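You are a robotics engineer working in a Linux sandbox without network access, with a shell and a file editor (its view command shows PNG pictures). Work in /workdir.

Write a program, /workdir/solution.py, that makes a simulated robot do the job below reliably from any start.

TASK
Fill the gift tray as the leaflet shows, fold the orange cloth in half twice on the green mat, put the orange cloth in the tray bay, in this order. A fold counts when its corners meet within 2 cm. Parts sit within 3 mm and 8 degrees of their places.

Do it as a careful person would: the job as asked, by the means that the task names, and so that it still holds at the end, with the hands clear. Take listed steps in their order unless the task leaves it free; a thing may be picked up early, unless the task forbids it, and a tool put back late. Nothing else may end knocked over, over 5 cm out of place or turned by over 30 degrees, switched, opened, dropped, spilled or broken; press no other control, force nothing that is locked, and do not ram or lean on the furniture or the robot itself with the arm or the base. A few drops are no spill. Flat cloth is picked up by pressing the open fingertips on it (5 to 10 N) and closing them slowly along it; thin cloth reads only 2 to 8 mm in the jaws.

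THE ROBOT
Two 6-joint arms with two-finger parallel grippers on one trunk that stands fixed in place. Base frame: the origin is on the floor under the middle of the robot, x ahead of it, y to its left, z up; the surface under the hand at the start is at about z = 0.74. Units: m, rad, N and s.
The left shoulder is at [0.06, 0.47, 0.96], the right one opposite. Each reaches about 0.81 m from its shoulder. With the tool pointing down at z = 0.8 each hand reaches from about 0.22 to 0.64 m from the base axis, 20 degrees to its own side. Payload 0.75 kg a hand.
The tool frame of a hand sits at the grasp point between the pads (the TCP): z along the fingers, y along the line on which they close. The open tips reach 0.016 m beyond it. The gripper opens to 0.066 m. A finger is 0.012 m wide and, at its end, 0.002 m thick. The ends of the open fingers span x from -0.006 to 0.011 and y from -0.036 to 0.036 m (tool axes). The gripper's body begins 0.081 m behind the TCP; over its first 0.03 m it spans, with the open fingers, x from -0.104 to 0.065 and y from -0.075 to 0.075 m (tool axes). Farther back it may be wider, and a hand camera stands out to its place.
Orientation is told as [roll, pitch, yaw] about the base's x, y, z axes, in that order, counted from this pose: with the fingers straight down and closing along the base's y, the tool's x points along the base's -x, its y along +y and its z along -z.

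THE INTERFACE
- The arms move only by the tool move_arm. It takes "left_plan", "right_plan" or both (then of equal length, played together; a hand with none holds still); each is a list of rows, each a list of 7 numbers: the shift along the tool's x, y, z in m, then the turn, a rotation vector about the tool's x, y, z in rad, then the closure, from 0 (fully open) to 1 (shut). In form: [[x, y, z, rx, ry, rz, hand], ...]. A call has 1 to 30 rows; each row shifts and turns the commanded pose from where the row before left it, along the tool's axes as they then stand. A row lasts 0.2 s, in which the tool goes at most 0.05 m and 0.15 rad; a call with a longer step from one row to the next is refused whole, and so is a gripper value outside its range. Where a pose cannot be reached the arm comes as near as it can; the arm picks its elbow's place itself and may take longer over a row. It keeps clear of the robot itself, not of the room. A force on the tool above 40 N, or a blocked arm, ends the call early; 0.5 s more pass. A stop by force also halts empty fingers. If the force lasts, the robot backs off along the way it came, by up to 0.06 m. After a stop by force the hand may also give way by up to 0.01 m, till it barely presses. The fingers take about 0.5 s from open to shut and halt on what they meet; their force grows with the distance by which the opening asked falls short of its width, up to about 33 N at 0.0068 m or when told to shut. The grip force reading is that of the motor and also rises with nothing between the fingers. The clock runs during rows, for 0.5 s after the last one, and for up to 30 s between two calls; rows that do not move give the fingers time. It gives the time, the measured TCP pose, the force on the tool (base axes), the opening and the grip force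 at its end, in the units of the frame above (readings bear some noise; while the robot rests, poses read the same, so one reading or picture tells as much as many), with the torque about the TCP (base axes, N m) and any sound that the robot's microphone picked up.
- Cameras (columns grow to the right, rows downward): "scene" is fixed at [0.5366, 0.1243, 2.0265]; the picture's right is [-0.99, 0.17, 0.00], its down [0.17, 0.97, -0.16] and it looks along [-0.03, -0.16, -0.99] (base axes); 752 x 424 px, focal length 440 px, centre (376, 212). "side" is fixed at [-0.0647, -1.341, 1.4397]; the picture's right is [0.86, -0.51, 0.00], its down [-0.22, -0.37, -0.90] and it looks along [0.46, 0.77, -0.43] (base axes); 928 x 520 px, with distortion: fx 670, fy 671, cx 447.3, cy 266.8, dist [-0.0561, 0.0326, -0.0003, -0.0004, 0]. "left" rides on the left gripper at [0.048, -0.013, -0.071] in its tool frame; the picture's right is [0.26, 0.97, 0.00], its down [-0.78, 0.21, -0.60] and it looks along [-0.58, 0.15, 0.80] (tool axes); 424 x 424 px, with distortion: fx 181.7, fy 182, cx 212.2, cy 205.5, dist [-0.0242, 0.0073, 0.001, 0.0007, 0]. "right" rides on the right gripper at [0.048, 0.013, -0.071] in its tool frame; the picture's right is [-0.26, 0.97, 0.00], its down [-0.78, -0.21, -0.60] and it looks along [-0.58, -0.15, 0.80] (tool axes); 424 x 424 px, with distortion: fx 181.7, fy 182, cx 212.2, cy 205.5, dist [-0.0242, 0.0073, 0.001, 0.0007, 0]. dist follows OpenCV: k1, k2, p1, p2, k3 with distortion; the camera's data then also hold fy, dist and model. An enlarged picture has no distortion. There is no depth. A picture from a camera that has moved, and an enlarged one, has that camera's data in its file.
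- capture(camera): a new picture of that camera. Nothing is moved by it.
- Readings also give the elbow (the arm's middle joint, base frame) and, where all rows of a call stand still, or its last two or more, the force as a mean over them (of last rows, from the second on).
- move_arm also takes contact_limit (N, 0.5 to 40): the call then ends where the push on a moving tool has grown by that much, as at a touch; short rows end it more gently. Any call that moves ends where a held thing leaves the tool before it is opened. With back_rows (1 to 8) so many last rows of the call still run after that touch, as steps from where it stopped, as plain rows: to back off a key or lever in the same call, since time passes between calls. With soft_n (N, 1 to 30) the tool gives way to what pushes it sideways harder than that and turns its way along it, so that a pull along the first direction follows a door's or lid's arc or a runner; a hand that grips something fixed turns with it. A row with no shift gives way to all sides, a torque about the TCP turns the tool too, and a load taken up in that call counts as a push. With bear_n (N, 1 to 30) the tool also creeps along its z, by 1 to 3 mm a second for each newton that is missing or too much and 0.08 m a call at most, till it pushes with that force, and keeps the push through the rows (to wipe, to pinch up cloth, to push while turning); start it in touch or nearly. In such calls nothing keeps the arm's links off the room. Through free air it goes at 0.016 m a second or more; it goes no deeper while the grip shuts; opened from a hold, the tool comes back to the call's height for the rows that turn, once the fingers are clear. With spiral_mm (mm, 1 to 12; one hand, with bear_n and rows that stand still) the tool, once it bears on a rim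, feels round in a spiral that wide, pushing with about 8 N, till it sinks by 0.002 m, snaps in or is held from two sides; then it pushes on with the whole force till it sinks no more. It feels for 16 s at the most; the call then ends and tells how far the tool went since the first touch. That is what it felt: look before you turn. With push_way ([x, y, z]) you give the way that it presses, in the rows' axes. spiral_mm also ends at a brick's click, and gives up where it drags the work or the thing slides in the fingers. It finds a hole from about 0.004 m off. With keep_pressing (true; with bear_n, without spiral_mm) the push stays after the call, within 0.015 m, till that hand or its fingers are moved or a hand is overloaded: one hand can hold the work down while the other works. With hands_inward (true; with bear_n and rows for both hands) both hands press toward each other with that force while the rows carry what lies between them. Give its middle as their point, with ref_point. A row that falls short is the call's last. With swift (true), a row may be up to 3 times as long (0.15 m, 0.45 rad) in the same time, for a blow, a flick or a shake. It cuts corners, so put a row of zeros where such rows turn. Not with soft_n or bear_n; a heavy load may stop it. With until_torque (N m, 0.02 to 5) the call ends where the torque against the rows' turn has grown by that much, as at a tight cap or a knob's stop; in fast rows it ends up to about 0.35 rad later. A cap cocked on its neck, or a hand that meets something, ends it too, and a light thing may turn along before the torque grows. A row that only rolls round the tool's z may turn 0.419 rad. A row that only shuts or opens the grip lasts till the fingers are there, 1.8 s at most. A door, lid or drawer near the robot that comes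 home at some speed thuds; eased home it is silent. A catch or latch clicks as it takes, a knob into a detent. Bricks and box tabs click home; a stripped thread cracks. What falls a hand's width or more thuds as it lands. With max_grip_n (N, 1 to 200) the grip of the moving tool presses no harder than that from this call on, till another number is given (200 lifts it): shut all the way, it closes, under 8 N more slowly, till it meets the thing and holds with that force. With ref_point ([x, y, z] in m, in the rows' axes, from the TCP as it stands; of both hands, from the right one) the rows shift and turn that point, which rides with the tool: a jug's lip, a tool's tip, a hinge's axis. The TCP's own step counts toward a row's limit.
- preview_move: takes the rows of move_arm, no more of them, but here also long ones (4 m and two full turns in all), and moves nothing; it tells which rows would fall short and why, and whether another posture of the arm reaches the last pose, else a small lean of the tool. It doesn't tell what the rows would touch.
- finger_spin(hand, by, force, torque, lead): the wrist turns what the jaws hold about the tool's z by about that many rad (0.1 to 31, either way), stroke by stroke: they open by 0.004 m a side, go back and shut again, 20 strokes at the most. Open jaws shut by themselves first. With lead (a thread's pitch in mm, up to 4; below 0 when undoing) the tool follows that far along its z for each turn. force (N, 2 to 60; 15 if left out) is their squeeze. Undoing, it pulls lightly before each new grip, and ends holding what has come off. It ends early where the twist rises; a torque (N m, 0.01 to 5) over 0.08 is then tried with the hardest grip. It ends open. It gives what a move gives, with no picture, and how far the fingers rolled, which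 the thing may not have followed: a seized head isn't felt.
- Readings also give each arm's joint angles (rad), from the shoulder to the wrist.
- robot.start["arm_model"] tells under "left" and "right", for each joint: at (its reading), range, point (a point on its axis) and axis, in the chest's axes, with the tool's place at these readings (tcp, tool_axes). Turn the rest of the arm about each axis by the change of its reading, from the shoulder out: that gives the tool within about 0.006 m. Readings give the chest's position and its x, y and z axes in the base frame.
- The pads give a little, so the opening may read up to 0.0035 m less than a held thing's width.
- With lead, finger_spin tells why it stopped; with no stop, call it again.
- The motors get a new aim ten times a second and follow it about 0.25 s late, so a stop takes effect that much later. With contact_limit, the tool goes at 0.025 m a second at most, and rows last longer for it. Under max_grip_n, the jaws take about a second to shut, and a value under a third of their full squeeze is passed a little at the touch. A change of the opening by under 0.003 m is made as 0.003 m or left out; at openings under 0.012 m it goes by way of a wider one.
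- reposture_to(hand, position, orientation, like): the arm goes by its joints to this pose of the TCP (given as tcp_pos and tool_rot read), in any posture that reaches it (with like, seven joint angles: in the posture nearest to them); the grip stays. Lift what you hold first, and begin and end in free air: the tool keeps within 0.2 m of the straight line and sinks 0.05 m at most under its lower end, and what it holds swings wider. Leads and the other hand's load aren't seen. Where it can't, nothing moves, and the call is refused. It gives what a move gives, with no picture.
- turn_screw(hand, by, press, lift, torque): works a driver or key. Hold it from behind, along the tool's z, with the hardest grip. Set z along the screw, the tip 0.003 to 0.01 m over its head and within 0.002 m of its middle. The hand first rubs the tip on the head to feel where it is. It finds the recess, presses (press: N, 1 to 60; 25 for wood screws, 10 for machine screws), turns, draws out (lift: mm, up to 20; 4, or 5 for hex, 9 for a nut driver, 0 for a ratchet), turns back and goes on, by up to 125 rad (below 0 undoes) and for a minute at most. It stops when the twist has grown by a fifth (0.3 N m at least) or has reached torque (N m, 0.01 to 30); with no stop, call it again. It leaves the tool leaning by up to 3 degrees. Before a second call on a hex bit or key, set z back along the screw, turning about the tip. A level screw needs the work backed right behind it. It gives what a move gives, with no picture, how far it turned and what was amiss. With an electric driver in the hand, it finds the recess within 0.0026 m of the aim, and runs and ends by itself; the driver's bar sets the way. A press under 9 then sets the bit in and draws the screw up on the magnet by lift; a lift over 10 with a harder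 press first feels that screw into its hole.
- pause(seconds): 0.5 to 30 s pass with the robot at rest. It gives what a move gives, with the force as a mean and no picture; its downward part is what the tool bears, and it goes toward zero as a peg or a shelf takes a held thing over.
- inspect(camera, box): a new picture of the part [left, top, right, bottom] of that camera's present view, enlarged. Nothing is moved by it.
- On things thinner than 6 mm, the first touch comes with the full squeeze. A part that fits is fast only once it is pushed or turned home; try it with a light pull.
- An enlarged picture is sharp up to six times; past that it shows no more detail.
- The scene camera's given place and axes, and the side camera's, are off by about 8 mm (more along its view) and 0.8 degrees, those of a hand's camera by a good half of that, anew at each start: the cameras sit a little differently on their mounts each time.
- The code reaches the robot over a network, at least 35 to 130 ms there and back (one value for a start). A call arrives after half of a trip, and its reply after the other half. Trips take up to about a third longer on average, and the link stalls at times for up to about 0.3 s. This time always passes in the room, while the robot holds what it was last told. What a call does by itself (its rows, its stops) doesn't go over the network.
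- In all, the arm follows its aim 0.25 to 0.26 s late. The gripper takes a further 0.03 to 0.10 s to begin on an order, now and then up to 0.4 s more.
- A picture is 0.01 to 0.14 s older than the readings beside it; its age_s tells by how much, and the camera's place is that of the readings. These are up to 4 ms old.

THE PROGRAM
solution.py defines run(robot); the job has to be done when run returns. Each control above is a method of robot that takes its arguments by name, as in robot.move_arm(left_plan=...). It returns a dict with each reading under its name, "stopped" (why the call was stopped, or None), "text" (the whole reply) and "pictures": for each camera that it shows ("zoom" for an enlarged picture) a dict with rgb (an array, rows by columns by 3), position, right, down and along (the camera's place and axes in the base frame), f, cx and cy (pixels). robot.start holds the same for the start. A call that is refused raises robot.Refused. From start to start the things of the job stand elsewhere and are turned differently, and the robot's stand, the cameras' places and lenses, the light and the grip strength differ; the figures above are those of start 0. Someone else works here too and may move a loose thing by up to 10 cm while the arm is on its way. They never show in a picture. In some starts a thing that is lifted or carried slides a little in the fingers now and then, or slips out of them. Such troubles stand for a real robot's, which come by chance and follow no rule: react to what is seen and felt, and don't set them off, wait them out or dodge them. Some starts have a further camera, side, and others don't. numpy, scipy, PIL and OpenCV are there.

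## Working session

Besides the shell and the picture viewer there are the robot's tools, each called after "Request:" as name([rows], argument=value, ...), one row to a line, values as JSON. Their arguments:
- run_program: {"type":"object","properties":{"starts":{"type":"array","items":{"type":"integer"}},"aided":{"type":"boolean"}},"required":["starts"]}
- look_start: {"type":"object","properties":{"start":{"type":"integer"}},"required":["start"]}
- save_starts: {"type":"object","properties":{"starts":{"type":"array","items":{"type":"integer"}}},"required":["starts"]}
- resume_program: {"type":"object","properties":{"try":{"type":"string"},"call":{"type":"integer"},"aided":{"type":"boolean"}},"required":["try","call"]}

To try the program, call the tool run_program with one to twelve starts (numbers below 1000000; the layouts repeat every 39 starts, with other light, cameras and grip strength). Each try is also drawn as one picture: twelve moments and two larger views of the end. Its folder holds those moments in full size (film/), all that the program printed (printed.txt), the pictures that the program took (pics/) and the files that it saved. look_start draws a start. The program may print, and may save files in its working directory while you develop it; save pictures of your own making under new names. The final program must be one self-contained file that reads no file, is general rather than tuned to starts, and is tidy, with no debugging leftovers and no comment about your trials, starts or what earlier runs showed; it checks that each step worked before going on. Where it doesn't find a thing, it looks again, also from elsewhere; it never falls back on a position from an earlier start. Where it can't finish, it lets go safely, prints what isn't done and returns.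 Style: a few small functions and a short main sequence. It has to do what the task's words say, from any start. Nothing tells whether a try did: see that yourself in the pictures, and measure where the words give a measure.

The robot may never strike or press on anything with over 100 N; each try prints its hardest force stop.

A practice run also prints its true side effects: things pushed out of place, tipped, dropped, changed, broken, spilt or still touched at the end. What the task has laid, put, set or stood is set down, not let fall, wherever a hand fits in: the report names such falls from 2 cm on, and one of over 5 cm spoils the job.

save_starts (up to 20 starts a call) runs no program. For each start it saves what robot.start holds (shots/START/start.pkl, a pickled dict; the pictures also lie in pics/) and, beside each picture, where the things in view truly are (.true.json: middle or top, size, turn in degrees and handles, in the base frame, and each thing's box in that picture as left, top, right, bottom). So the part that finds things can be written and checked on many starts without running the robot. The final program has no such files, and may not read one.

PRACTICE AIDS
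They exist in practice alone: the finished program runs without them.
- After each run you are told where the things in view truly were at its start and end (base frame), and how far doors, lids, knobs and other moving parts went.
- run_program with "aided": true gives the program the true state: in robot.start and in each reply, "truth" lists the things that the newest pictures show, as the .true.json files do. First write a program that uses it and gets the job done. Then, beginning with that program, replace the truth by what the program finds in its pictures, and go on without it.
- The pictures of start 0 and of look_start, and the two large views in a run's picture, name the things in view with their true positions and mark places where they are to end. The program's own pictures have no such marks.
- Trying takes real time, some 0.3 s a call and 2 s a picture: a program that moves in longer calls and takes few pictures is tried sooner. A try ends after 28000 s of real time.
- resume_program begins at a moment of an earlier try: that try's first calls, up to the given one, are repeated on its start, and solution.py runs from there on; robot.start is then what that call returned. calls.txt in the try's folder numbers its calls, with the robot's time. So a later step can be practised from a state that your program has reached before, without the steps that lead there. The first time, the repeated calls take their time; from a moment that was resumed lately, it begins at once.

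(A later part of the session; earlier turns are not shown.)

View /workdir/tmp/a.png

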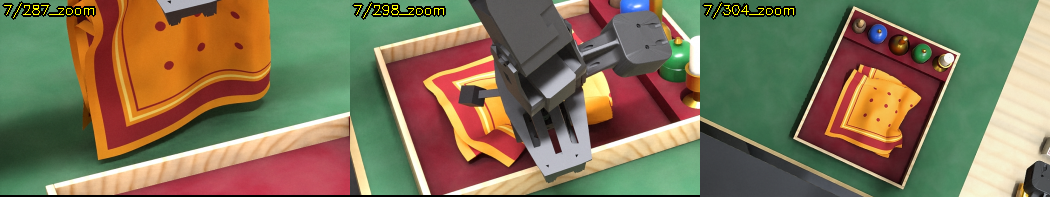

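```bash
cd /workdir; wc -l src/*.py; cat src/f_cloth.py
```

```text
  467 src/a_geom.py
  218 src/b_arm.py
  100 src/c_chart.py
  100 src/d_bench.py
  216 src/e_parts.py
  330 src/f_cloth.py
 1431 total


# ---------------------------------------------------------------- seeing the cloth

# Corners and edge middles, from the near left corner round by the right: the edge middles are odd.
RING = np.array([(-1, 1), (-1, 0), (-1, -1), (0, -1), (1, -1), (1, 0), (1, 1), (0, 1)])


def find_cloth(bench):
    """The cloth's outline on the mat, from above."""
    view, chart = bench.from_above((0.15, -0.25), (0.8, 0.55), 0.002)
    free = bench.on_mat(chart.points, 0.005) & (bench.beyond_tray(chart.points) > 0.015)
    points = chart.largest(is_warm(chart.rgb) & free, 0.03, 0.01)
    if len(points) < 2000:
        raise Trouble("the cloth was not found on the mat")
    x, y, yaw, *half = rectangle_round(points)
    sheet = Sheet(bench.belief, (x, y, yaw), RING * half, [0.004, 0.004, 0.02], 0.006)
    fit = Fit(bench.belief, view, bench.overhead, [*sheet.hems, bench.tray, bench.mat], [bench.tray])
    fit.keep()
    cv2.imwrite('fit%03d.jpg' % ROBOT.n, draw(view, fit))  #D
    return sheet


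def frame(sheet, belief):
    """The middle of the sheet's corners, its yaw, and its axes ahead and to the left."""
    corners = sheet.points(belief)[::2]
    ahead = unit(corners[2:].sum(0) - corners[:2].sum(0))
    return corners.mean(0), np.arctan2(ahead[1], ahead[0]), ahead, np.cross(UP, ahead)


def corner_from_above(bench, guess, way, reach=0.05):
    """The cloth's corner near guess that points this way, seen from above on the level of guess."""
    _, chart = bench.from_above(guess[:2] - reach, guess[:2] + reach, 0.0007, guess[2])
    points = chart.largest(is_warm(chart.rgb) & (bench.beyond_tray(chart.points) > 0.005), 0.002)
    if len(points) < 300:
        raise Trouble("a corner of the cloth was not found")
    return points[np.argmax(points @ way)]


def tip_from_above(bench, arm):
    """Where the overhead camera shows the ends of the shut fingers, which lie on the cloth."""
    tip, way = arm.tip(), unit(arm.true()[:3, 2] * (1, 1, 0))
    _, chart = bench.from_above(tip[:2] - 0.03, tip[:2] + 0.03, 0.0005, tip[2])
    red, green = chart.rgb[..., 0], chart.rgb[..., 1]
    points = chart.largest((red < 95) & (green < 1.2 * red + 4) & ~is_vivid(chart.rgb), 0.003)
    end = points[points @ way > (points @ way).max(initial=0) - 0.004]
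    seen = end.mean(0) + 0.002 * way if len(end) else tip
    log('+ tip seen', mm(seen - tip))  #D
    return seen if np.linalg.norm(seen - tip) < 0.015 else tip


def outmost(bench, arm, guess, way):
    """The cloth's corner that points this way, as the hand's camera shows it on the level of guess, or None."""
    chart = Chart(arm.look(), arm.pose(bench.belief), guess - 0.07, guess + 0.07, 0.001, guess[2])
    points = chart.largest(is_warm(chart.rgb) & (bench.beyond_tray(chart.points) > 0.002), 0.003)
    if len(points) > 150:
        corner = points[np.argmax(points @ way)]
        if chart.seen[np.linalg.norm(chart.points - corner, axis=-1) < 0.005].all() and abs(corner - guess).max() < 0.06:
            return corner


def meeting(rays, guess):
    """The point nearest to the rays, each an eye and a point that it sees."""
    across = [np.eye(3) - np.outer(unit(point - eye), unit(point - eye)) for eye, point in rays]
    return np.linalg.solve(sum(across) + 0.01 * np.eye(3), sum(A @ p for A, (_, p) in zip(across, rays)) + 0.01 * guess)


# ---------------------------------------------------------------- the first fold

# Laying the hanging cloth down: how far the hands have come, their height, and their lean ahead in degrees.
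LAYING = [(0, 0.146, -20), (0.03, 0.13, -20), (0.075, 0.113, -20), (0.125, 0.085, -15), (0.175, 0.035, -10),
          (0.205, 0.006, 0)]
CREASE_AT = np.array([0.445, 0.145, 0])


def leaning(point, yaw=0.0, ahead=0.0, left=0.0):
    """The tool's pose with the fingertips at point, turned by yaw, then pointing ahead and to the left by degrees."""
    lean = pose(point, (left * DEG, 0, 0)) @ pose(rotvec=(0, -ahead * DEG, 0))
    return lean @ tool_pose((0, 0, 0), yaw * DEG) @ inv(TIP)


def reaching(arm, point, yaw, heading=None, ahead=0.0, most=0.58):
    """The pose nearest to this one in which the arm reaches point, by leaning along heading or from the shoulder."""
    heading = np.arctan2(*(point - arm.shoulder)[1::-1]) if heading is None else heading
    for tilt in np.arange(45) * DEG:
        T = pose(point, tilt * np.array([np.sin(heading), -np.cos(heading), 0])) @ leaning((0, 0, 0), yaw / DEG, ahead)
        if arm.stretch(T) < most:
            break
    return T


def raised(goals, height):
    return {arm: shifted(goal, UP * height) for arm, goal in goals.items()}


def has_cloth(*arms):
    return all(0.0007 < arm.opening < 0.009 for arm in arms)


def let_go(bench, *arms):
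    work_jaws(arms, 0.02, 1)
    bench.park(*arms)


def hover(bench, goals, sheet, opening):
    """Brings the hands over the poses that goals() gives. Tells whether they see the sheet where it was."""
    together(raised(goals(), 0.09), closure=1 - opening / JAWS, step=0.04)
    return all(len(set(bench.sight(arm, sheet.hems)) & set(sheet.hems)) < 3 for arm in goals())


def press_and_close(goals, opening, force, rows):
    together(raised(goals, 0.012), step=0.015)
    together(raised(goals, 0.002), step=0.004)
    play({arm: arm.still([arm.closure] * 3) for arm in goals}, bear_n=force)
    work_jaws(goals, opening, rows, bear_n=force)


def crease(bench):
    """Gathers a crease across the middle of the cloth, so that both hands can take it by its ends."""
    arm, sheet = bench.left, find_cloth(bench)

    def middle():
        centre, yaw, _, left = frame(sheet, bench.belief)
        return {arm: reaching(arm, centre + 0.02 * left, yaw - 90 * DEG, yaw - 90 * DEG)}

    arm.go(tool_pose(frame(sheet, bench.belief)[0] + (-0.1, 0.17, 0.2), -30 * DEG), step=0.045)
    bench.sight(arm, sheet.hems)
    in_place = hover(bench, middle, sheet, 0.05)
    log('+ flat', in_place, *[mm(d[:2]) for d in sheet.points(bench.belief)[::2] - corners()])  #D
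    if in_place:
        press_and_close(middle(), 0.008, 4, 6)
        together(raised(middle(), 0.012), step=0.005)
        work_jaws([arm], 0.03, 2)
    bench.park(arm)
    return in_place


def take_by_crease(bench):
    """Pinches the middles of the left and right edges. Gives how much cloth lies between the hands, and how the
    right hand had to turn from its usual hold to reach."""
    sheet = find_cloth(bench)

    def ends():
        points, (_, yaw, ahead, left) = sheet.points(bench.belief), frame(sheet, bench.belief)
        spots = [points[i] + ahead * (ahead @ ((points[i - 1] + points[(i + 1) % 8]) / 2 - points[i])) + inward * left
                 for i, inward in ((7, -0.022), (3, 0.022))]
        return {bench.left: reaching(bench.left, spots[0], yaw - 90 * DEG, yaw - 90 * DEG),
                bench.right: tip_pose(spots[1], yaw + 90 * DEG, 28 * DEG) @ awry}

    for share in np.linspace(0, 1, 11):
        awry = inv(tip_pose((0, 0, 0), 0, 28 * DEG)) @ tip_pose((0, 0, 0), -28 * DEG * share, 40 * DEG)
        if bench.right.stretch(ends()[bench.right]) < 0.585:
            break
    if hover(bench, ends, sheet, 0.042):
        log('+ creased', share, *[mm(d[:2]) for d in sheet.points(bench.belief)[::2] - corners()])  #D
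        press_and_close(ends(), 0, 2, 8)
        if max(arm.opening for arm in bench.arms) > 0.006:
            work_jaws(bench.arms, 0, 4, bear_n=2)
        if has_cloth(*bench.arms):
            points, left = sheet.points(bench.belief), frame(sheet, bench.belief)[3]
            return CLOTH - (points[7] - bench.left.tip()) @ left - (bench.right.tip() - points[3]) @ left, awry
    log('* no pinch', [a.opening for a in bench.arms])  #D
    let_go(bench, *bench.arms)


def lay_down(bench, span, awry):
    """Lifts the cloth by its crease and lays it down doubled, the crease on its far side. The right hand holds on."""
    way = bench.left.tip() - bench.right.tip()
    start, yaw = (bench.left.tip() + bench.right.tip()) / 2, np.arctan2(-way[0], way[1])

    def hands(centre, height, ahead=0.0, yaw=0.0):
        centre, half = np.r_[centre[:2], TABLE + height], (span / 2 - 0.002) * np.array([-np.sin(yaw), np.cos(yaw), 0])
        return {bench.left: reaching(bench.left, centre + half, yaw - 90 * DEG, None, ahead),
                bench.right: reaching(bench.right, centre - half, yaw + 90 * DEG, None, ahead) @ awry}

    back = CREASE_AT - (LAYING[-1][0], 0, 0)
    together(hands(start, 0.06, 0, yaw), hands((start + back) / 2, 0.19, 0, yaw), hands(back, 0.19, -20), step=0.02)
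    together(*[hands(back + (s, 0, 0), height, ahead) for s, height, ahead in LAYING], step=0.012)
    if not has_cloth(*bench.arms):
        raise Trouble("the cloth slipped from the fingers")
    let_go(bench, bench.left)
    pairs(bench, 'FOLD1 %.3f' % span)  #D


# ---------------------------------------------------------------- the second fold

def headed(point, heading, roll, pitch):
    return pose(point, UP * heading * DEG) @ leaning((0, 0, 0), roll, pitch)


def tip_up(bench, awry):
    """The right hand tips its end of the cloth up, and the left one comes round. Gives about where the corner is."""
    together({bench.right: leaning((0.45, -0.04, TABLE + 0.05), 100, 10, -20) @ awry},
             {bench.right: leaning((0.45, -0.06, TABLE + 0.09), 100, 11, -27) @ awry}, step=0.012)
    together(*[{bench.left: headed((0.3, y, 0.96), -10, roll, pitch)} for y, roll, pitch in
               ((0.35, -80, 0), (0.25, -145, 0), (0.12, -205, 15), (0.02, -235, 30))], step=0.045)
    return bench.right.tip() + (-0.1, -0.055, -0.062)


def scoop(bench, corner, opening=0.05):
    """The left hand slides a finger under the raised corner and takes both its layers. Tells whether it has them."""
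    left, rays = bench.left, []

    def low_finger(*shift, opening=opening):
        return headed(corner + shift, -10, 102, 46) @ pose((0, -opening / 2, 0))

    for arm, place in ((bench.right, None), (left, (-0.03, 0.05, 0.06)), (left, (-0.03, 0.01, 0.02))):
        if place:
            arm.go(low_finger(*place), 1 - opening / JAWS, step=0.025)
        bench.sight(arm)
        point = outmost(bench, arm, corner, (-1, -1, 0))
        if point is not None:
            rays.append((arm.pose(bench.belief)[:3, 3], point))
            corner = meeting(rays, corner)
    C = corners() + UP * TABLE  #D
    log('+ tri', len(rays), mm(corner - C[2]), 'C2', mm(C[2] - UP * TABLE), 'C1', mm(C[1] - C[2]))  #D
    inside, low = np.array([0.017, 0.008, 0]), UP * max(-0.018, TABLE + 0.006 - corner[2])
    together(*[{left: low_finger(*inside + low + (x, 0, 0))} for x in (-0.035, 0)], step=0.008)
    shares = np.r_[np.linspace(0.1, 1, 10), 1, 1]
    left.follow([low_finger(*inside + low * (1 - t) + UP * 0.008 * t, opening=opening * (1 - t)) for t in shares],
                1 - opening * (1 - shares) / JAWS)
    ear(bench, 'shut'); side([corner + (.02, 0, 0)], .05)  #D
    if not has_cloth(left):
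        left.go(low_finger(-0.03, 0.01, 0.02), 1 - opening / JAWS, step=0.01)
    return has_cloth(left)


def flap(corner, heading, grip, angle):
    """The left hand's pose with the cloth's right half turned up by angle. The half rolls over as a cone."""
    rise, apex = max(np.sin(angle * DEG), 0), pose((0.03, 0.003 - CLOTH / 2, 0))
    hinge = pose(rotvec=-UP * 35 * DEG * rise ** (0.7 if angle < 90 else 2))[:3, 0]
    flat = leaning((grip[0], grip[1] + 0.006 - CLOTH, 0), 90, 90 - 46 * np.cos(angle * DEG))
    slack = 0.012 * rise * np.cross(hinge, UP) + UP * 0.016 * abs(np.cos(angle * DEG))
    return pose(corner, UP * heading) @ shifted(apex @ pose(rotvec=-hinge * angle * DEG) @ inv(apex) @ flat, slack)


def turn_over(bench, awry):
    """The right hand lets go. The left one turns the right half over and brings its corner onto the lower one."""
    left, right = bench.arms
    together({left: headed((0.345, -0.135, TABLE + 0.03), -10, 102, 46),
              right: leaning((0.472, -0.122, TABLE + 0.02), 93, 3, -8) @ awry}, step=0.01)
    let_go(bench, right)
    held = corner_from_above(bench, left.tip() + (-0.01, -0.01, 0.005), (-0.6, -1, 0))
    corner = corner_from_above(bench, np.r_[held[:2] + (0, 0.32), TABLE], (-1, 1, 0), 0.09)
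    heading = np.arctan2(*(corner - held)[1::-1]) - 90 * DEG
    grip = carry(pose(rotvec=-UP * heading), tip_from_above(bench, left) - held)
    C = corners(); log('+ alone grip', mm(grip), 'hd %.1f' % (heading / DEG), 'K', mm(held - C[2] - UP * TABLE), mm(C[1] - C[2]), 'J', mm((corner - C[3])[:2]), mm(C[0] - C[3]), 'len %.3f' % np.linalg.norm(corner - held))  #D
    left.follow(between(left.true(), flap(corner, heading, grip, 20), 0.01)
                + [flap(corner, heading, grip, angle) for angle in range(23, 96, 3)])
    again = corner_from_above(bench, corner, (-1, 1, 0))
    corner = again if np.linalg.norm(again - corner) < 0.02 else corner
    C = corners(); log('+ J', mm((again - C[3])[:2]), mm(C[0] - C[3]), mm(C[3]))  #D
    left.follow([flap(corner, heading, grip, angle) for angle in [*range(98, 171, 3), 172, 173, 173]])
    miss = tip_from_above(bench, left) - left.tip()
    left.go(shifted(flap(corner, heading, grip, 180), (0.006, 0.011, -0.004) - miss), step=0.005)
    four(bench, 'turned'); side([left.tip() + (.03, -.03, 0)], .07)  #D
    if not has_cloth(left):
        raise Trouble("the cloth slipped from the fingers")


def slide_out(bench):
    """The left hand opens and draws its lower finger out from under the corner."""
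    left, T = bench.left, bench.left.true()
    back = -0.028 * unit(T[:3, 2] * (1, 1, 0))
    work_jaws([left], 0.012, 1)
    together({left: shifted(T, back + UP * 0.004)}, {left: shifted(T, back + UP * 0.04)}, step=0.01)
    together({left: shifted(T, UP * 0.15)}, {left: headed((0.3, 0.3, 0.96), 0, -90, 0)}, step=0.04)
    bench.park(left)
    four(bench, 'FOLD2'); bench.from_above((.24, -.04), (.56, .26), .01)  #D


def attempt(what, step, *arguments):
    """Repeats a step till it tells that it worked, and gives what it told."""
    for _ in range(4):
        if result := step(*arguments):
            return result
    raise Trouble(what)


def fold_cloth(bench):
    attempt("the cloth was not where it had been seen", crease, bench)
    span, awry = attempt("the cloth could not be picked up", take_by_crease, bench)
    lay_down(bench, span, awry)
    bench.awry = awry; cp(bench, 'fold1')  #D
    attempt("the doubled cloth's corner could not be taken", scoop, bench, tip_up(bench, awry))
    turn_over(bench, awry)
    slide_out(bench)
    cp(bench, 'fold2')  #D


# ---------------------------------------------------------------- into the bay

def take_by_fold(bench, along=0.3, opening=0.05):
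    """The right hand pins the cloth behind its last fold and gathers the fold against that finger. Gives the way
    from the fingers to the cloth's middle."""
    arm, sheet = bench.right, find_cloth(bench)
    points = sheet.points(bench.belief)
    pin = np.r_[points[2, 0] + along * (points[4, 0] - points[2, 0]), points[3, 1:]] + (0, 0.035, 0)
    T = reaching(arm, pin, 0, 0, 5, 0.588)
    log('+ fold', mm(pin), np.round(stance(T)[3:] / DEG))  #D

    def jaws(width, height=-0.002):
        return shifted(T, (0, -width / 2, height))

    arm.go(jaws(opening, 0.1), 1 - opening / JAWS, step=0.04)
    bench.sight(arm)
    arm.follow(between(arm.true(), jaws(opening, 0.02), 0.015) + between(jaws(opening, 0.02), jaws(opening), 0.004))
    widths = np.r_[np.linspace(opening, 0, 12)[1:], 0, 0]
    arm.follow([jaws(width) for width in widths], 1 - widths / JAWS)
    four(bench, 'shut')  #D
    if has_cloth(arm):
        return [frame(sheet, bench.belief)[0] - pin]
    let_go(bench, arm)


def draw_into_bay(bench, middle):
    """Draws the folded cloth over the tray's rim and lets go of it in the bay."""
    arm = bench.right
    x, y, _ = carry(bench.where(bench.tray), (BAY_X + 0.012 - middle[0], TRAY_Y, 0))
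    way = [(x, y + 0.01, 0.038), (x, y - 0.09, 0.038), (x, y - 0.15, 0.02), (x, y - 0.175, 0.011)]
    together({arm: shifted(arm.true(), (0, -0.02, 0.027))}, *[{arm: leaning(UP * TABLE + p, 0, 10)} for p in way], step=0.012)
    four(bench, 'drag')  #D
    work_jaws([arm], 0.024, 1)
    arm.go(shifted(arm.true(), UP * 0.05), step=0.01)
    bench.park(arm)
    four(bench, 'BAY'); x, y = bench.belief['tray'][:2]; bench.from_above((x - .16, y - .13), (x + .16, y + .13), .01)  #D


def stow_cloth(bench):
    draw_into_bay(bench, *attempt("the folded cloth could not be picked up", take_by_fold, bench))
```

```bash
cd /workdir; cat y9.py; cat v2.py; cat v1.py; cat dbg.py; cat mk.sh rs.sh
```

```text
def run(robot):
    b=begin(robot);b.park(*b.arms);b.survey()
    x,y=b.belief['tray'][:2]
    for p,yaw,tilt in(((.32,y,.93),0,10),((.38,y+.17,.9),60,0)):
        b.right.go(tool_pose(p,yaw*DEG,tilt*DEG),step=.045);b.sight(b.right)
    try:
        for name in ORDER: cp(b,name);set_part(b,b.parts[name])
        b.park(b.right);cp(b,'filled');fold_cloth(b);stow_cloth(b)
    except Trouble as e: print(e)
    tray_state(b);stars(False)
def rel(b,tag):
    C=corners();t=np.array(ROBOT.truth['orange cloth']['centre']);d=C[3]-t+UP*TABLE
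    if tag=='0': rel.C=C-C[3]
    log('*',tag,'C3',mm(C[3]),'turn %d'%(np.arctan2(-d[0],d[1])/DEG-45),*[mm((C[i]-C[3]-rel.C[i])[:2]) for i in(0,1,2)],'max %d'%(1e3*max(np.linalg.norm(p-q) for p in C for q in C)),b.right.opening)
def drag(b,along=.5,way=((.01,.038),(-.09,.038),(-.15,.02),(-.175,.011)),pin=.035,opening=.05,rel_open=.024,yaw=0,ahead=10,left=0,first=.027,pics=True,dx=0):
    arm,sheet=b.right,find_cloth(b);P=sheet.points(b.belief);rel(b,'0')
    p=np.r_[P[2,0]+along*(P[4,0]-P[2,0]),P[3,1:]]+(0,pin,0)
    T=reaching(arm,p,0,0,5,.588);log('* fold',mm(p),np.round(stance(T)[3:]/DEG))
    def jaws(w,h=-.002): return shifted(T,(0,-w/2,h))
    arm.go(jaws(opening,.1),1-opening/JAWS,step=.04);b.sight(arm)
    arm.follow(between(arm.true(),jaws(opening,.02),.015)+between(jaws(opening,.02),jaws(opening),.004))
    W=np.r_[np.linspace(opening,0,12)[1:],0,0];arm.follow([jaws(w) for w in W],1-W/JAWS);rel(b,'shut')
    mid=frame(sheet,b.belief)[0]-p
    x,y,_=carry(b.where(b.tray),(BAY_X+dx-mid[0],TRAY_Y,0))
    arm.go(shifted(arm.true(),(0,-.02,first)),step=.012)
    for i,(s,h) in enumerate(way):
        arm.go(leaning((x,y+s,TABLE+h),yaw,ahead,left),step=.012);rel(b,'%d'%(1e3*s))
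        if pics: side([(x,y+s+.07,TABLE+.02)],.11)
    work_jaws([arm],rel_open,1);rel(b,'open')
    arm.go(shifted(arm.true(),UP*.05),step=.01);b.park(arm);rel(b,'BAY')
    x,y=b.belief['tray'][:2];b.from_above((x-.16,y-.13),(x+.16,y+.13),.01);stars()
def spine(b,along=.5,roll=40,pin=.02,opening=.045,z0=.001,way=((.01,.036,40),(-.09,.036,35),(-.15,.02,28),(-.175,.011,25)),rel_open=.02,pics=True,ahead=0,yaw=0,X=None):
    arm,sheet=b.right,find_cloth(b);P=sheet.points(b.belief);rel(b,'0')
    p=np.r_[P[2,0]+along*(P[4,0]-P[2,0]),P[3,1:]]+(0,pin,0);c,s=np.cos(roll*DEG),np.sin(roll*DEG)
    def jaws(w,h=z0): return leaning(p+(0,-w/2*c,h+w/2*s),0,ahead,roll)
    log('* stretch %.3f'%arm.stretch(jaws(0)))
    arm.go(jaws(opening,.1),1-opening/JAWS,step=.04);b.sight(arm)
    arm.follow(between(arm.true(),jaws(opening,.02),.015)+between(jaws(opening,.02),jaws(opening),.004));rel(b,'down')
    if pics: side([p],.07)
    W=np.r_[np.linspace(opening,0,12)[1:],0,0];arm.follow([jaws(w) for w in W],1-W/JAWS);rel(b,'shut')
    if pics: side([p],.07)
    x,y,_=carry(b.where(b.tray),(BAY_X+(X if X is not None else -(frame(sheet,b.belief)[0]-p)[0]),TRAY_Y,0))
    arm.go(shifted(arm.true(),(0,-.01,way[0][1]-z0)),step=.008);rel(b,'lift')
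    for i,(s,h,ro,dx) in enumerate(way):
        arm.go(leaning((x+dx,y+s,TABLE+h),yaw,ahead,ro),step=.012)
        rel(b,'%d %d'%(1e3*s,1e3*dx));pics and i in(0,len(way)-1) and side([(x,y+s+.07,TABLE+.02)],.11)
    work_jaws([arm],rel_open,1)
    arm.go(shifted(arm.true(),(0,-.012,.012)),step=.01);arm.go(shifted(arm.true(),UP*.05),step=.01);b.park(arm);rel(b,'BAY')
    x,y=b.belief['tray'][:2];b.from_above((x-.16,y-.13),(x+.16,y+.13),.01);stars()
def d12(b,tag):
    C=corners();log('*',tag,'tip',mm(b.right.tip()-UP*TABLE),'C2',mm(C[2]),'C1-C2',mm(C[1]-C[2]),'C3',mm(C[3][:2]),'C0-C3',mm(C[0]-C[3]))
def sailtest(b,ways):
    r=b.right;e=r.tip()*(1,1,0)+UP*TABLE;log('*',np.round(stance(r.true())[3:]/DEG))
    for x,y,z,ahead in ways:
        T=reaching(r,e+(x,y,z),90*DEG,90*DEG,ahead);r.go(T,step=.012);d12(b,str(np.round(stance(T)[3:]/DEG)));side([e+(-.09,0,.03)],.09)
def hang(b,ways,r0=.13):
    r=b.right
    for x,y,z,yaw,ahead,left in ways:
        T=leaning((x,y,TABLE+z),yaw,ahead,left);r.go(T,step=.012);d12(b,'%d %.2f'%(yaw,r.stretch(T)));side([(.39,y+.06,TABLE+.04)],r0)
def headed(p,heading,roll,pitch): return pose(p,UP*heading*DEG)@leaning((0,0,0),roll,pitch)
def swing(b,ways):
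    r=b.right
    together(*[{r:leaning((x,y,TABLE+z),yaw,ahead,left)} for x,y,z,yaw,ahead,left in ways],step=.015)
    d12(b,'%d %.2f'%(ways[-1][3],r.stretch(r.true())));side([(.39,ways[-1][1]+.04,TABLE+.05)],.12)
def peekl(b,heading):
    l=b.left;K=corners()[2]+UP*TABLE;u=np.array([np.cos(heading*DEG),np.sin(heading*DEG),0])
    for back,up in((.08,.05),(.03,.02)):
        l.go(headed(K-back*u+UP*up,heading,195,45),0,step=.04);l.look()
    l.go(headed(K-.1*u+UP*.08,heading,195,45),step=.04)
def t2(b):
    l=b.left
    together(*[{l:headed((.33,y,.96),h,r,p)} for y,h,r,p in((.35,-30,-65,0),(.28,-55,-110,20),(.2,-55,-165,35))],closure=0,step=.045)
    swing(b,[(.44,-.06,.06,90,0,-5),(.435,-.11,.11,85,0,-12),(.42,-.14,.16,55,0,0),(.41,-.14,.18,15,0,0)])
    swing(b,[(.41,-.125,.18,-20,0,0)])
    swing(b,[(.41,-.11,.175,-45,0,0)]);peekl(b,-50)
    swing(b,[(.42,-.10,.17,-70,0,0)]);peekl(b,-65)
    swing(b,[(.43,-.09,.16,-90,0,0)])
def sw(b,ways,pics=True):
    r=b.right
    together(*[{r:leaning((x,y,TABLE+z),yaw,ahead,left)} for x,y,z,yaw,ahead,left in ways],step=.015)
    C=corners();log('*',ways[-1][3],'R',mm(r.tip()-UP*TABLE),'C2',mm(C[2]),'12',mm(C[1]-C[2]),'C3',mm(C[3][:2]),'03',mm(C[0]-C[3]),'%.2f q5 %d'%(r.stretch(r.true()),r.q[4]/DEG))
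    if pics: side([(.36,ways[-1][1]/2+.01,TABLE+.04)],.12)
def t3(b):
    r=b.right;log('*',np.round(stance(r.true())[3:]/DEG),mm(r.tip()))
    sw(b,[(.41,-.06,.06,90,0,-5),(.39,-.11,.11,85,0,-12),(.37,-.14,.16,55,0,0),(.36,-.14,.18,15,0,0)])
    sw(b,[(.36,-.125,.18,-20,0,0),(.36,-.11,.175,-45,0,0),(.37,-.10,.17,-70,0,0)])
    sw(b,[(.385,-.08,.155,-90,0,5)])
    sw(b,[(.40,-.05,.13,-90,0,15)])
    sw(b,[(.42,-.02,.10,-90,0,20)])
    sw(b,[(.435,.005,.06,-90,5,22)])
    sw(b,[(.44,.02,.02,-90,10,24)])
    work_jaws([r],.016,1);b.park(r);four(b,'F2');b.from_above((.22,-.17),(.52,.14),.01)
def t4(b):
    sw(b,[(.455,-.02,.045,90,0,0),(.465,-.055,.075,90,5,-5)])
    sw(b,[(.47,-.08,.095,90,7,-10)])
    sw(b,[(.47,-.09,.12,90,7,-10)])
    sw(b,[(.47,-.10,.14,90,7,-10)])
    sw(b,[(.47,-.10,.14,70,7,-10)])
    sw(b,[(.47,-.10,.14,50,7,-10)])
    sw(b,[(.47,-.10,.14,50,20,-10)])
    b.from_above((.22,-.2),(.52,.3),.01)
def flap0(J,heading,th,skew=35,apex=.03,kink=46,grip=(.012,.01),bulge=.025):
    """left tool pose: J near-left lower corner, flap turned by th degrees"""
    th=th*DEG;phi=-skew*DEG*np.sin(th)**.7 if 0<th<np.pi else 0
    u=np.array([np.cos(phi),np.sin(phi),0]);A=np.array([apex,-.167,0])
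    hinge=pose(A,-u*th)@pose(-A)
    k=kink*np.cos(th)
    T=hinge@leaning((grip[0],-.334+grip[1],0),0,90-k)@pose((TIP[:3,3]),(0,0,-np.pi/2))@inv(TIP)
    T=shifted(T,bulge*np.sin(th)*np.cross(u,UP)+UP*.016*abs(np.cos(th)))
    return pose(np.r_[J[:2],TABLE],UP*heading*DEG)@T
def conical(b,skew=35,**k):
    l,r=b.arms
    together({l:headed((.345,-.095,TABLE+.03),-5,102,46),r:leaning((.47,-.075,TABLE+.02),95,3,0)},step=.01)
    work_jaws([r],.02,1);r.go(shifted(r.true(),UP*.05),step=.015);b.park(r)
    ear(b,'alone');side([(.4,-.03,TABLE+.02)],.14)
    near,far=lower_corners(b);ahead=unit(far-near);hd=np.arctan2(ahead[1],ahead[0])/DEG
    log('* hd',hd,mm(stance(flap(near,hd,15,skew,**k))[:3]))
    l.go(flap(near,hd,20,skew,**k),step=.01)
    for a,c in((20,60),(60,95),(95,125),(125,155),(155,180)):
        l.follow([flap(near,hd,t,skew,**k) for t in np.linspace(a,c,int((c-a)/3))[1:]])
        ear(b,'th %d'%c);side([(.4,.06,TABLE+.04)],.15)
    b.from_above((.24,-.1),(.56,.26),.01)
def close(b,arm,r=.04):
    v=View(ROBOT.start['pictures'][arm.side]);arm.look(box_round(v,arm.pose(b.belief),arm.tip()+r*np.array([(1,1,0),(1,-1,0),(-1,1,0),(-1,-1,0),(0,0,1),(0,0,-1)])))
def injaw(b,tag):
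    C=corners()+UP*TABLE;T=b.left.true()@TIP;d=T[:3,:3].T@(C[1]-C[2]);log('*',tag,'C1-C2 tool',mm(d),'C2',mm(carry(inv(T),C[2])),'C3',mm(C[3][:2]),b.left.opening)
def alone(b):
    l,r=b.arms
    together({l:headed((.345,-.105,TABLE+.03),-5,102,46),r:leaning((.47,-.085,TABLE+.02),95,3,0)},step=.01)
    work_jaws([r],.02,1);r.go(shifted(r.true(),UP*.05),step=.015);b.park(r)
    b.J=lower_corners(b);cp(b,'alone')
def cone(b,skew=35,pics=True,**k):
    l,r=b.arms
    near,far=b.J;ahead=unit(far-near);hd=np.arctan2(ahead[1],ahead[0])/DEG
    injaw(b,'0');pics and l.look()
    l.go(flap(near,hd,20,skew,**k),step=.01)
    for a,c in((20,60),(60,95),(95,125),(125,155),(155,180)):
        l.follow([flap(near,hd,t,skew,**k) for t in np.linspace(a,c,int((c-a)/3))[1:]])
        injaw(b,'th %d'%c);pics and l.look()
    side([l.tip()],.04);b.from_above(l.tip()[:2]-.05,l.tip()[:2]+.05,.01)
def sl(b,ways,pics=()):
    r=b.right
    for i,(x,y,h,yaw,ah,lf) in enumerate(ways):
        T=leaning((x,y,TABLE+h),yaw,ah,lf)@b.awry;r.go(T,step=.012);C=corners()
        log('*',(x,y,h,yaw,ah,lf),'%.3f'%r.stretch(T),'K',mm(C[2]),mm(C[1]-C[2]),'J',mm(C[3][:2]))
        if i in pics: side([(x-.06,y,TABLE+.03)],.09)


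import pickle,time
np.set_printoptions(suppress=True,linewidth=200)
NAMES={'incense stand':'stand','blue powder jar':'blue jar','brass bell':'bell','green powder jar':'green jar','brass candlestick':'candlestick','white candle':'candle','stubby incense stick':'stick'}
def draw(view,fit,scale=1):
    im=cv2.resize(view.rgb[:,:,::-1],None,fx=scale,fy=scale,interpolation=cv2.INTER_CUBIC)
    ok=getattr(fit,'on_edge',np.zeros(len(fit.outline.pixels),bool))
    for u,o in zip(fit.outline.pixels,ok): cv2.circle(im,tuple(((u*scale-.5)*16).astype(int)),12,(255,255,0) if o else (255,0,255),-1,cv2.LINE_AA,4)
    return im
class Counted:
    def __init__(s,robot,start=None,n=0): s._r=robot;s.start=start or robot.start;s.n=n;s.Refused=robot.Refused;s.truth={t['name']:t for t in robot.start.get('truth',[])}
    def __getattr__(s,k):
        if k.startswith('__'): raise AttributeError(k)
        f=getattr(s._r,k)
        def g(**kw):
            s.n+=1;r=f(**kw);s.truth.update({t['name']:t for t in r.get('truth',[])})
            if r.get('stopped'): log('STOP',r['stopped'][:70],mm(r['left_tcp_pos']),mm(r['right_tcp_pos']))
            if k=='move_arm' and not r.get('stopped') and any(w in r['text'] for w in('short','could not','reach')): log('STOP? ',' | '.join(l for l in r['text'].split('\n') if any(w in l for w in('short','could not','reach')))[:330])
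            return r
        return g
    def __getstate__(s): return dict(n=s.n)
    def __setstate__(s,d): s.__dict__.update(d)
LOG=open('log.txt','w');ROBOT=None
def log(*a): print(ROBOT.n,*a,file=LOG,flush=True)
def nm(b): return 'h%d'%b.index if hasattr(b,'index') else getattr(b,'name',None) or (b.keys[0] if b.keys else 'fing')
_sight=Bench.sight
def sight(s,arm,*a,**k):
    before=arm.true();out=_sight(s,arm,*a,**k);v,F=s.last;d=six(inv(before)@arm.true());s.last=None
    cv2.imwrite('fit%03d.jpg'%ROBOT.n,draw(v,F,1.5))
    log('sight',arm.side[0],' '.join('%s%.1f(%d)'%(nm(b)[:7],F.support[b],F.counts[b]) for b in F.support if F.counts[b]),'d',(d[:3]*1e3).round(1),(d[3:]/DEG).round(1),'tip',(arm.tip()*1e3).round(1),'AMISS '+str([nm(b) for b in out]) if out else '')
    return out
Bench.sight=sight
def cp(bench,tag=''):
    """state for a resumed try"""
    import copy
    first=bench.overhead.first;slim=copy.copy(first);slim.rgb=slim.smooth=None;bench.overhead.first=slim
    reps=[a.__dict__.pop('reply',None) for a in bench.arms]
    import io
    class P(pickle.Pickler):
        def persistent_id(s,o): return o.__name__ if isinstance(o,type) and o.__name__ in globals() and globals()[o.__name__] is o and o.__module__==Bench.__module__ else None
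        def reducer_override(s,o):
            if type(o).__module__==Bench.__module__ and not isinstance(o,type):
                return (type(o).__new__ if False else __import__('copyreg')._reconstructor,(type(o),dict if isinstance(o,dict) else object,{} if isinstance(o,dict) else None),dict(n=o.n) if isinstance(o,Counted) else o.__dict__,None,iter(o.items()) if isinstance(o,dict) else None)
            return NotImplemented
    with open('cp_%d.pkl'%ROBOT.n,'wb') as f: P(f).dump(bench)
    bench.overhead.first=first;log('checkpoint',tag)
    for a,r in zip(bench.arms,reps): a.reply=r
def begin(robot):
    global ROBOT
    if 'CP' not in globals():
        ROBOT=Counted(robot);return Bench(ROBOT)
    import base64,zlib,io
    class U(pickle.Unpickler):
        def persistent_load(s,k): return globals()[k]
    bench=U(io.BytesIO(zlib.decompress(base64.b64decode(CP)))).load();ROBOT=bench.robot
    ROBOT.__init__(robot,n=ROBOT.n);return bench

def corners(tag='',fresh=True):
    if fresh: ROBOT.truth.update({t['name']:t for t in ROBOT._r.capture(camera='scene').get('truth',[])});ROBOT.n+=1
    return np.array(ROBOT.truth['orange cloth']['own_corners'])-UP*TABLE if 'orange cloth' in ROBOT.truth else np.zeros((4,3))
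def mm(v): return '(%s)'%','.join('%d'%x for x in np.round(np.asarray(v)*1e3))
def pairs(b,tag):
    C=corners();log('*',tag,'right',mm((C[1]+C[2])/2),mm(C[1]-C[2]),'left',mm((C[0]+C[3])/2),mm(C[0]-C[3]),'w',[a.opening for a in b.arms]);return C
def four(b,tag):
    C=corners();log('*' if tag.isupper() else '+',tag,'C3',mm(C[3]),*[mm(C[i]-C[3]) for i in(0,1,2)],'max %d'%(1e3*max(np.linalg.norm(p-q) for p in C for q in C)),'open',ROBOT.truth.get('orange cloth',{}).get('lies_open'),'w',[a.opening for a in b.arms]);return C
def side(P,r):
    global SIDE
    if 'SIDE' not in globals():
        try: SIDE=View(ROBOT.capture(camera='side')['pictures']['side'])
        except Exception: SIDE=None
    if SIDE: ROBOT.inspect(camera='side',box=[int(x) for x in box_round(SIDE,SIDE.stated,np.array(P)+r*np.array([(1,1,0),(1,-1,0),(-1,1,0),(-1,-1,0),(0,0,.7)]))])
def stars(show=True):
    LOG.flush();show and print(''.join(l[:(340 if 'STOP?' in l else 150)].rstrip()+'\n' for l in open('log.txt') if 'STOP' in l or 'again' in l or '*' in l),end='')
_rows=Arm.rows
def rows_checked(a,path,closures):
    q=a.q;low=9;far=0
    for T in path: q=a.solve(T,q);low=min(low,q[4]);far=max(far,a.stretch(T))
    if low<15*DEG or abs(q[[3,5]]).max()>165*DEG or far>REACH+.012: log('WRIST',a.side,round(low/DEG),round(far,3),np.round(q/DEG))
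    return _rows(a,path,closures)
Arm.rows=rows_checked

RN={v:k for k,v in NAMES.items()}
def true_off(b,part,base=None):
    T=ROBOT.truth
    if RN[part.name] not in T: return ''
    t=T[RN[part.name]];tr=T['red-lined gift tray'];w=part.name if part.name in WELLS else SOCKETS[part.name][0]
    home=carry(pose(tr['centre'],UP*(tr['yaw']+90)*DEG),(WELL_X,WELLS[w][0],0))
    z=t['foot_top_z'][0]-TABLE-WELL_FLOOR-(0 if part.name in WELLS else SOCKETS[part.name][1])
    return 'T%s%d'%(mm(np.r_[(np.array(t['centre'])-home)[:2],z]),t['tilt'])
def tray_state(b):
    corners();log('*','tray',*[n[:5]+true_off(b,p)[1:] for n,p in b.parts.items()])

def ear(b,tag):
    C=corners()+UP*TABLE;t=b.left.tip();log('+',tag,'tip',mm(t-UP*TABLE),'C1',mm(C[1]-t),'C2',mm(C[2]-t),'C3',mm(C[3][:2]),'C0',mm(C[0]-C[3]),[a.opening for a in b.arms])
#!/bin/bash
# usage: [CP=runs/NNN_startS/cp_N.pkl] ./mk.sh files...   (debug build)
cat src/[a-y]_*.py dbg.py "$@" > solution.py
[ -n "$CP" ] && python3 -c "import zlib,base64;print('CP=',repr(base64.b64encode(zlib.compress(open('$CP','rb').read()))))" >> solution.py
python3 -m py_compile solution.py
#!/bin/bash
# usage: ./rs.sh runs/NNN_startS/cp_N.pkl 'python statements' [extra files]
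printf 'def run(robot):\n    b=begin(robot);l,r=b.arms\n    %s\n' "$2" > xr.py
CP=$1 ./mk.sh "${@:3}" xr.py
```

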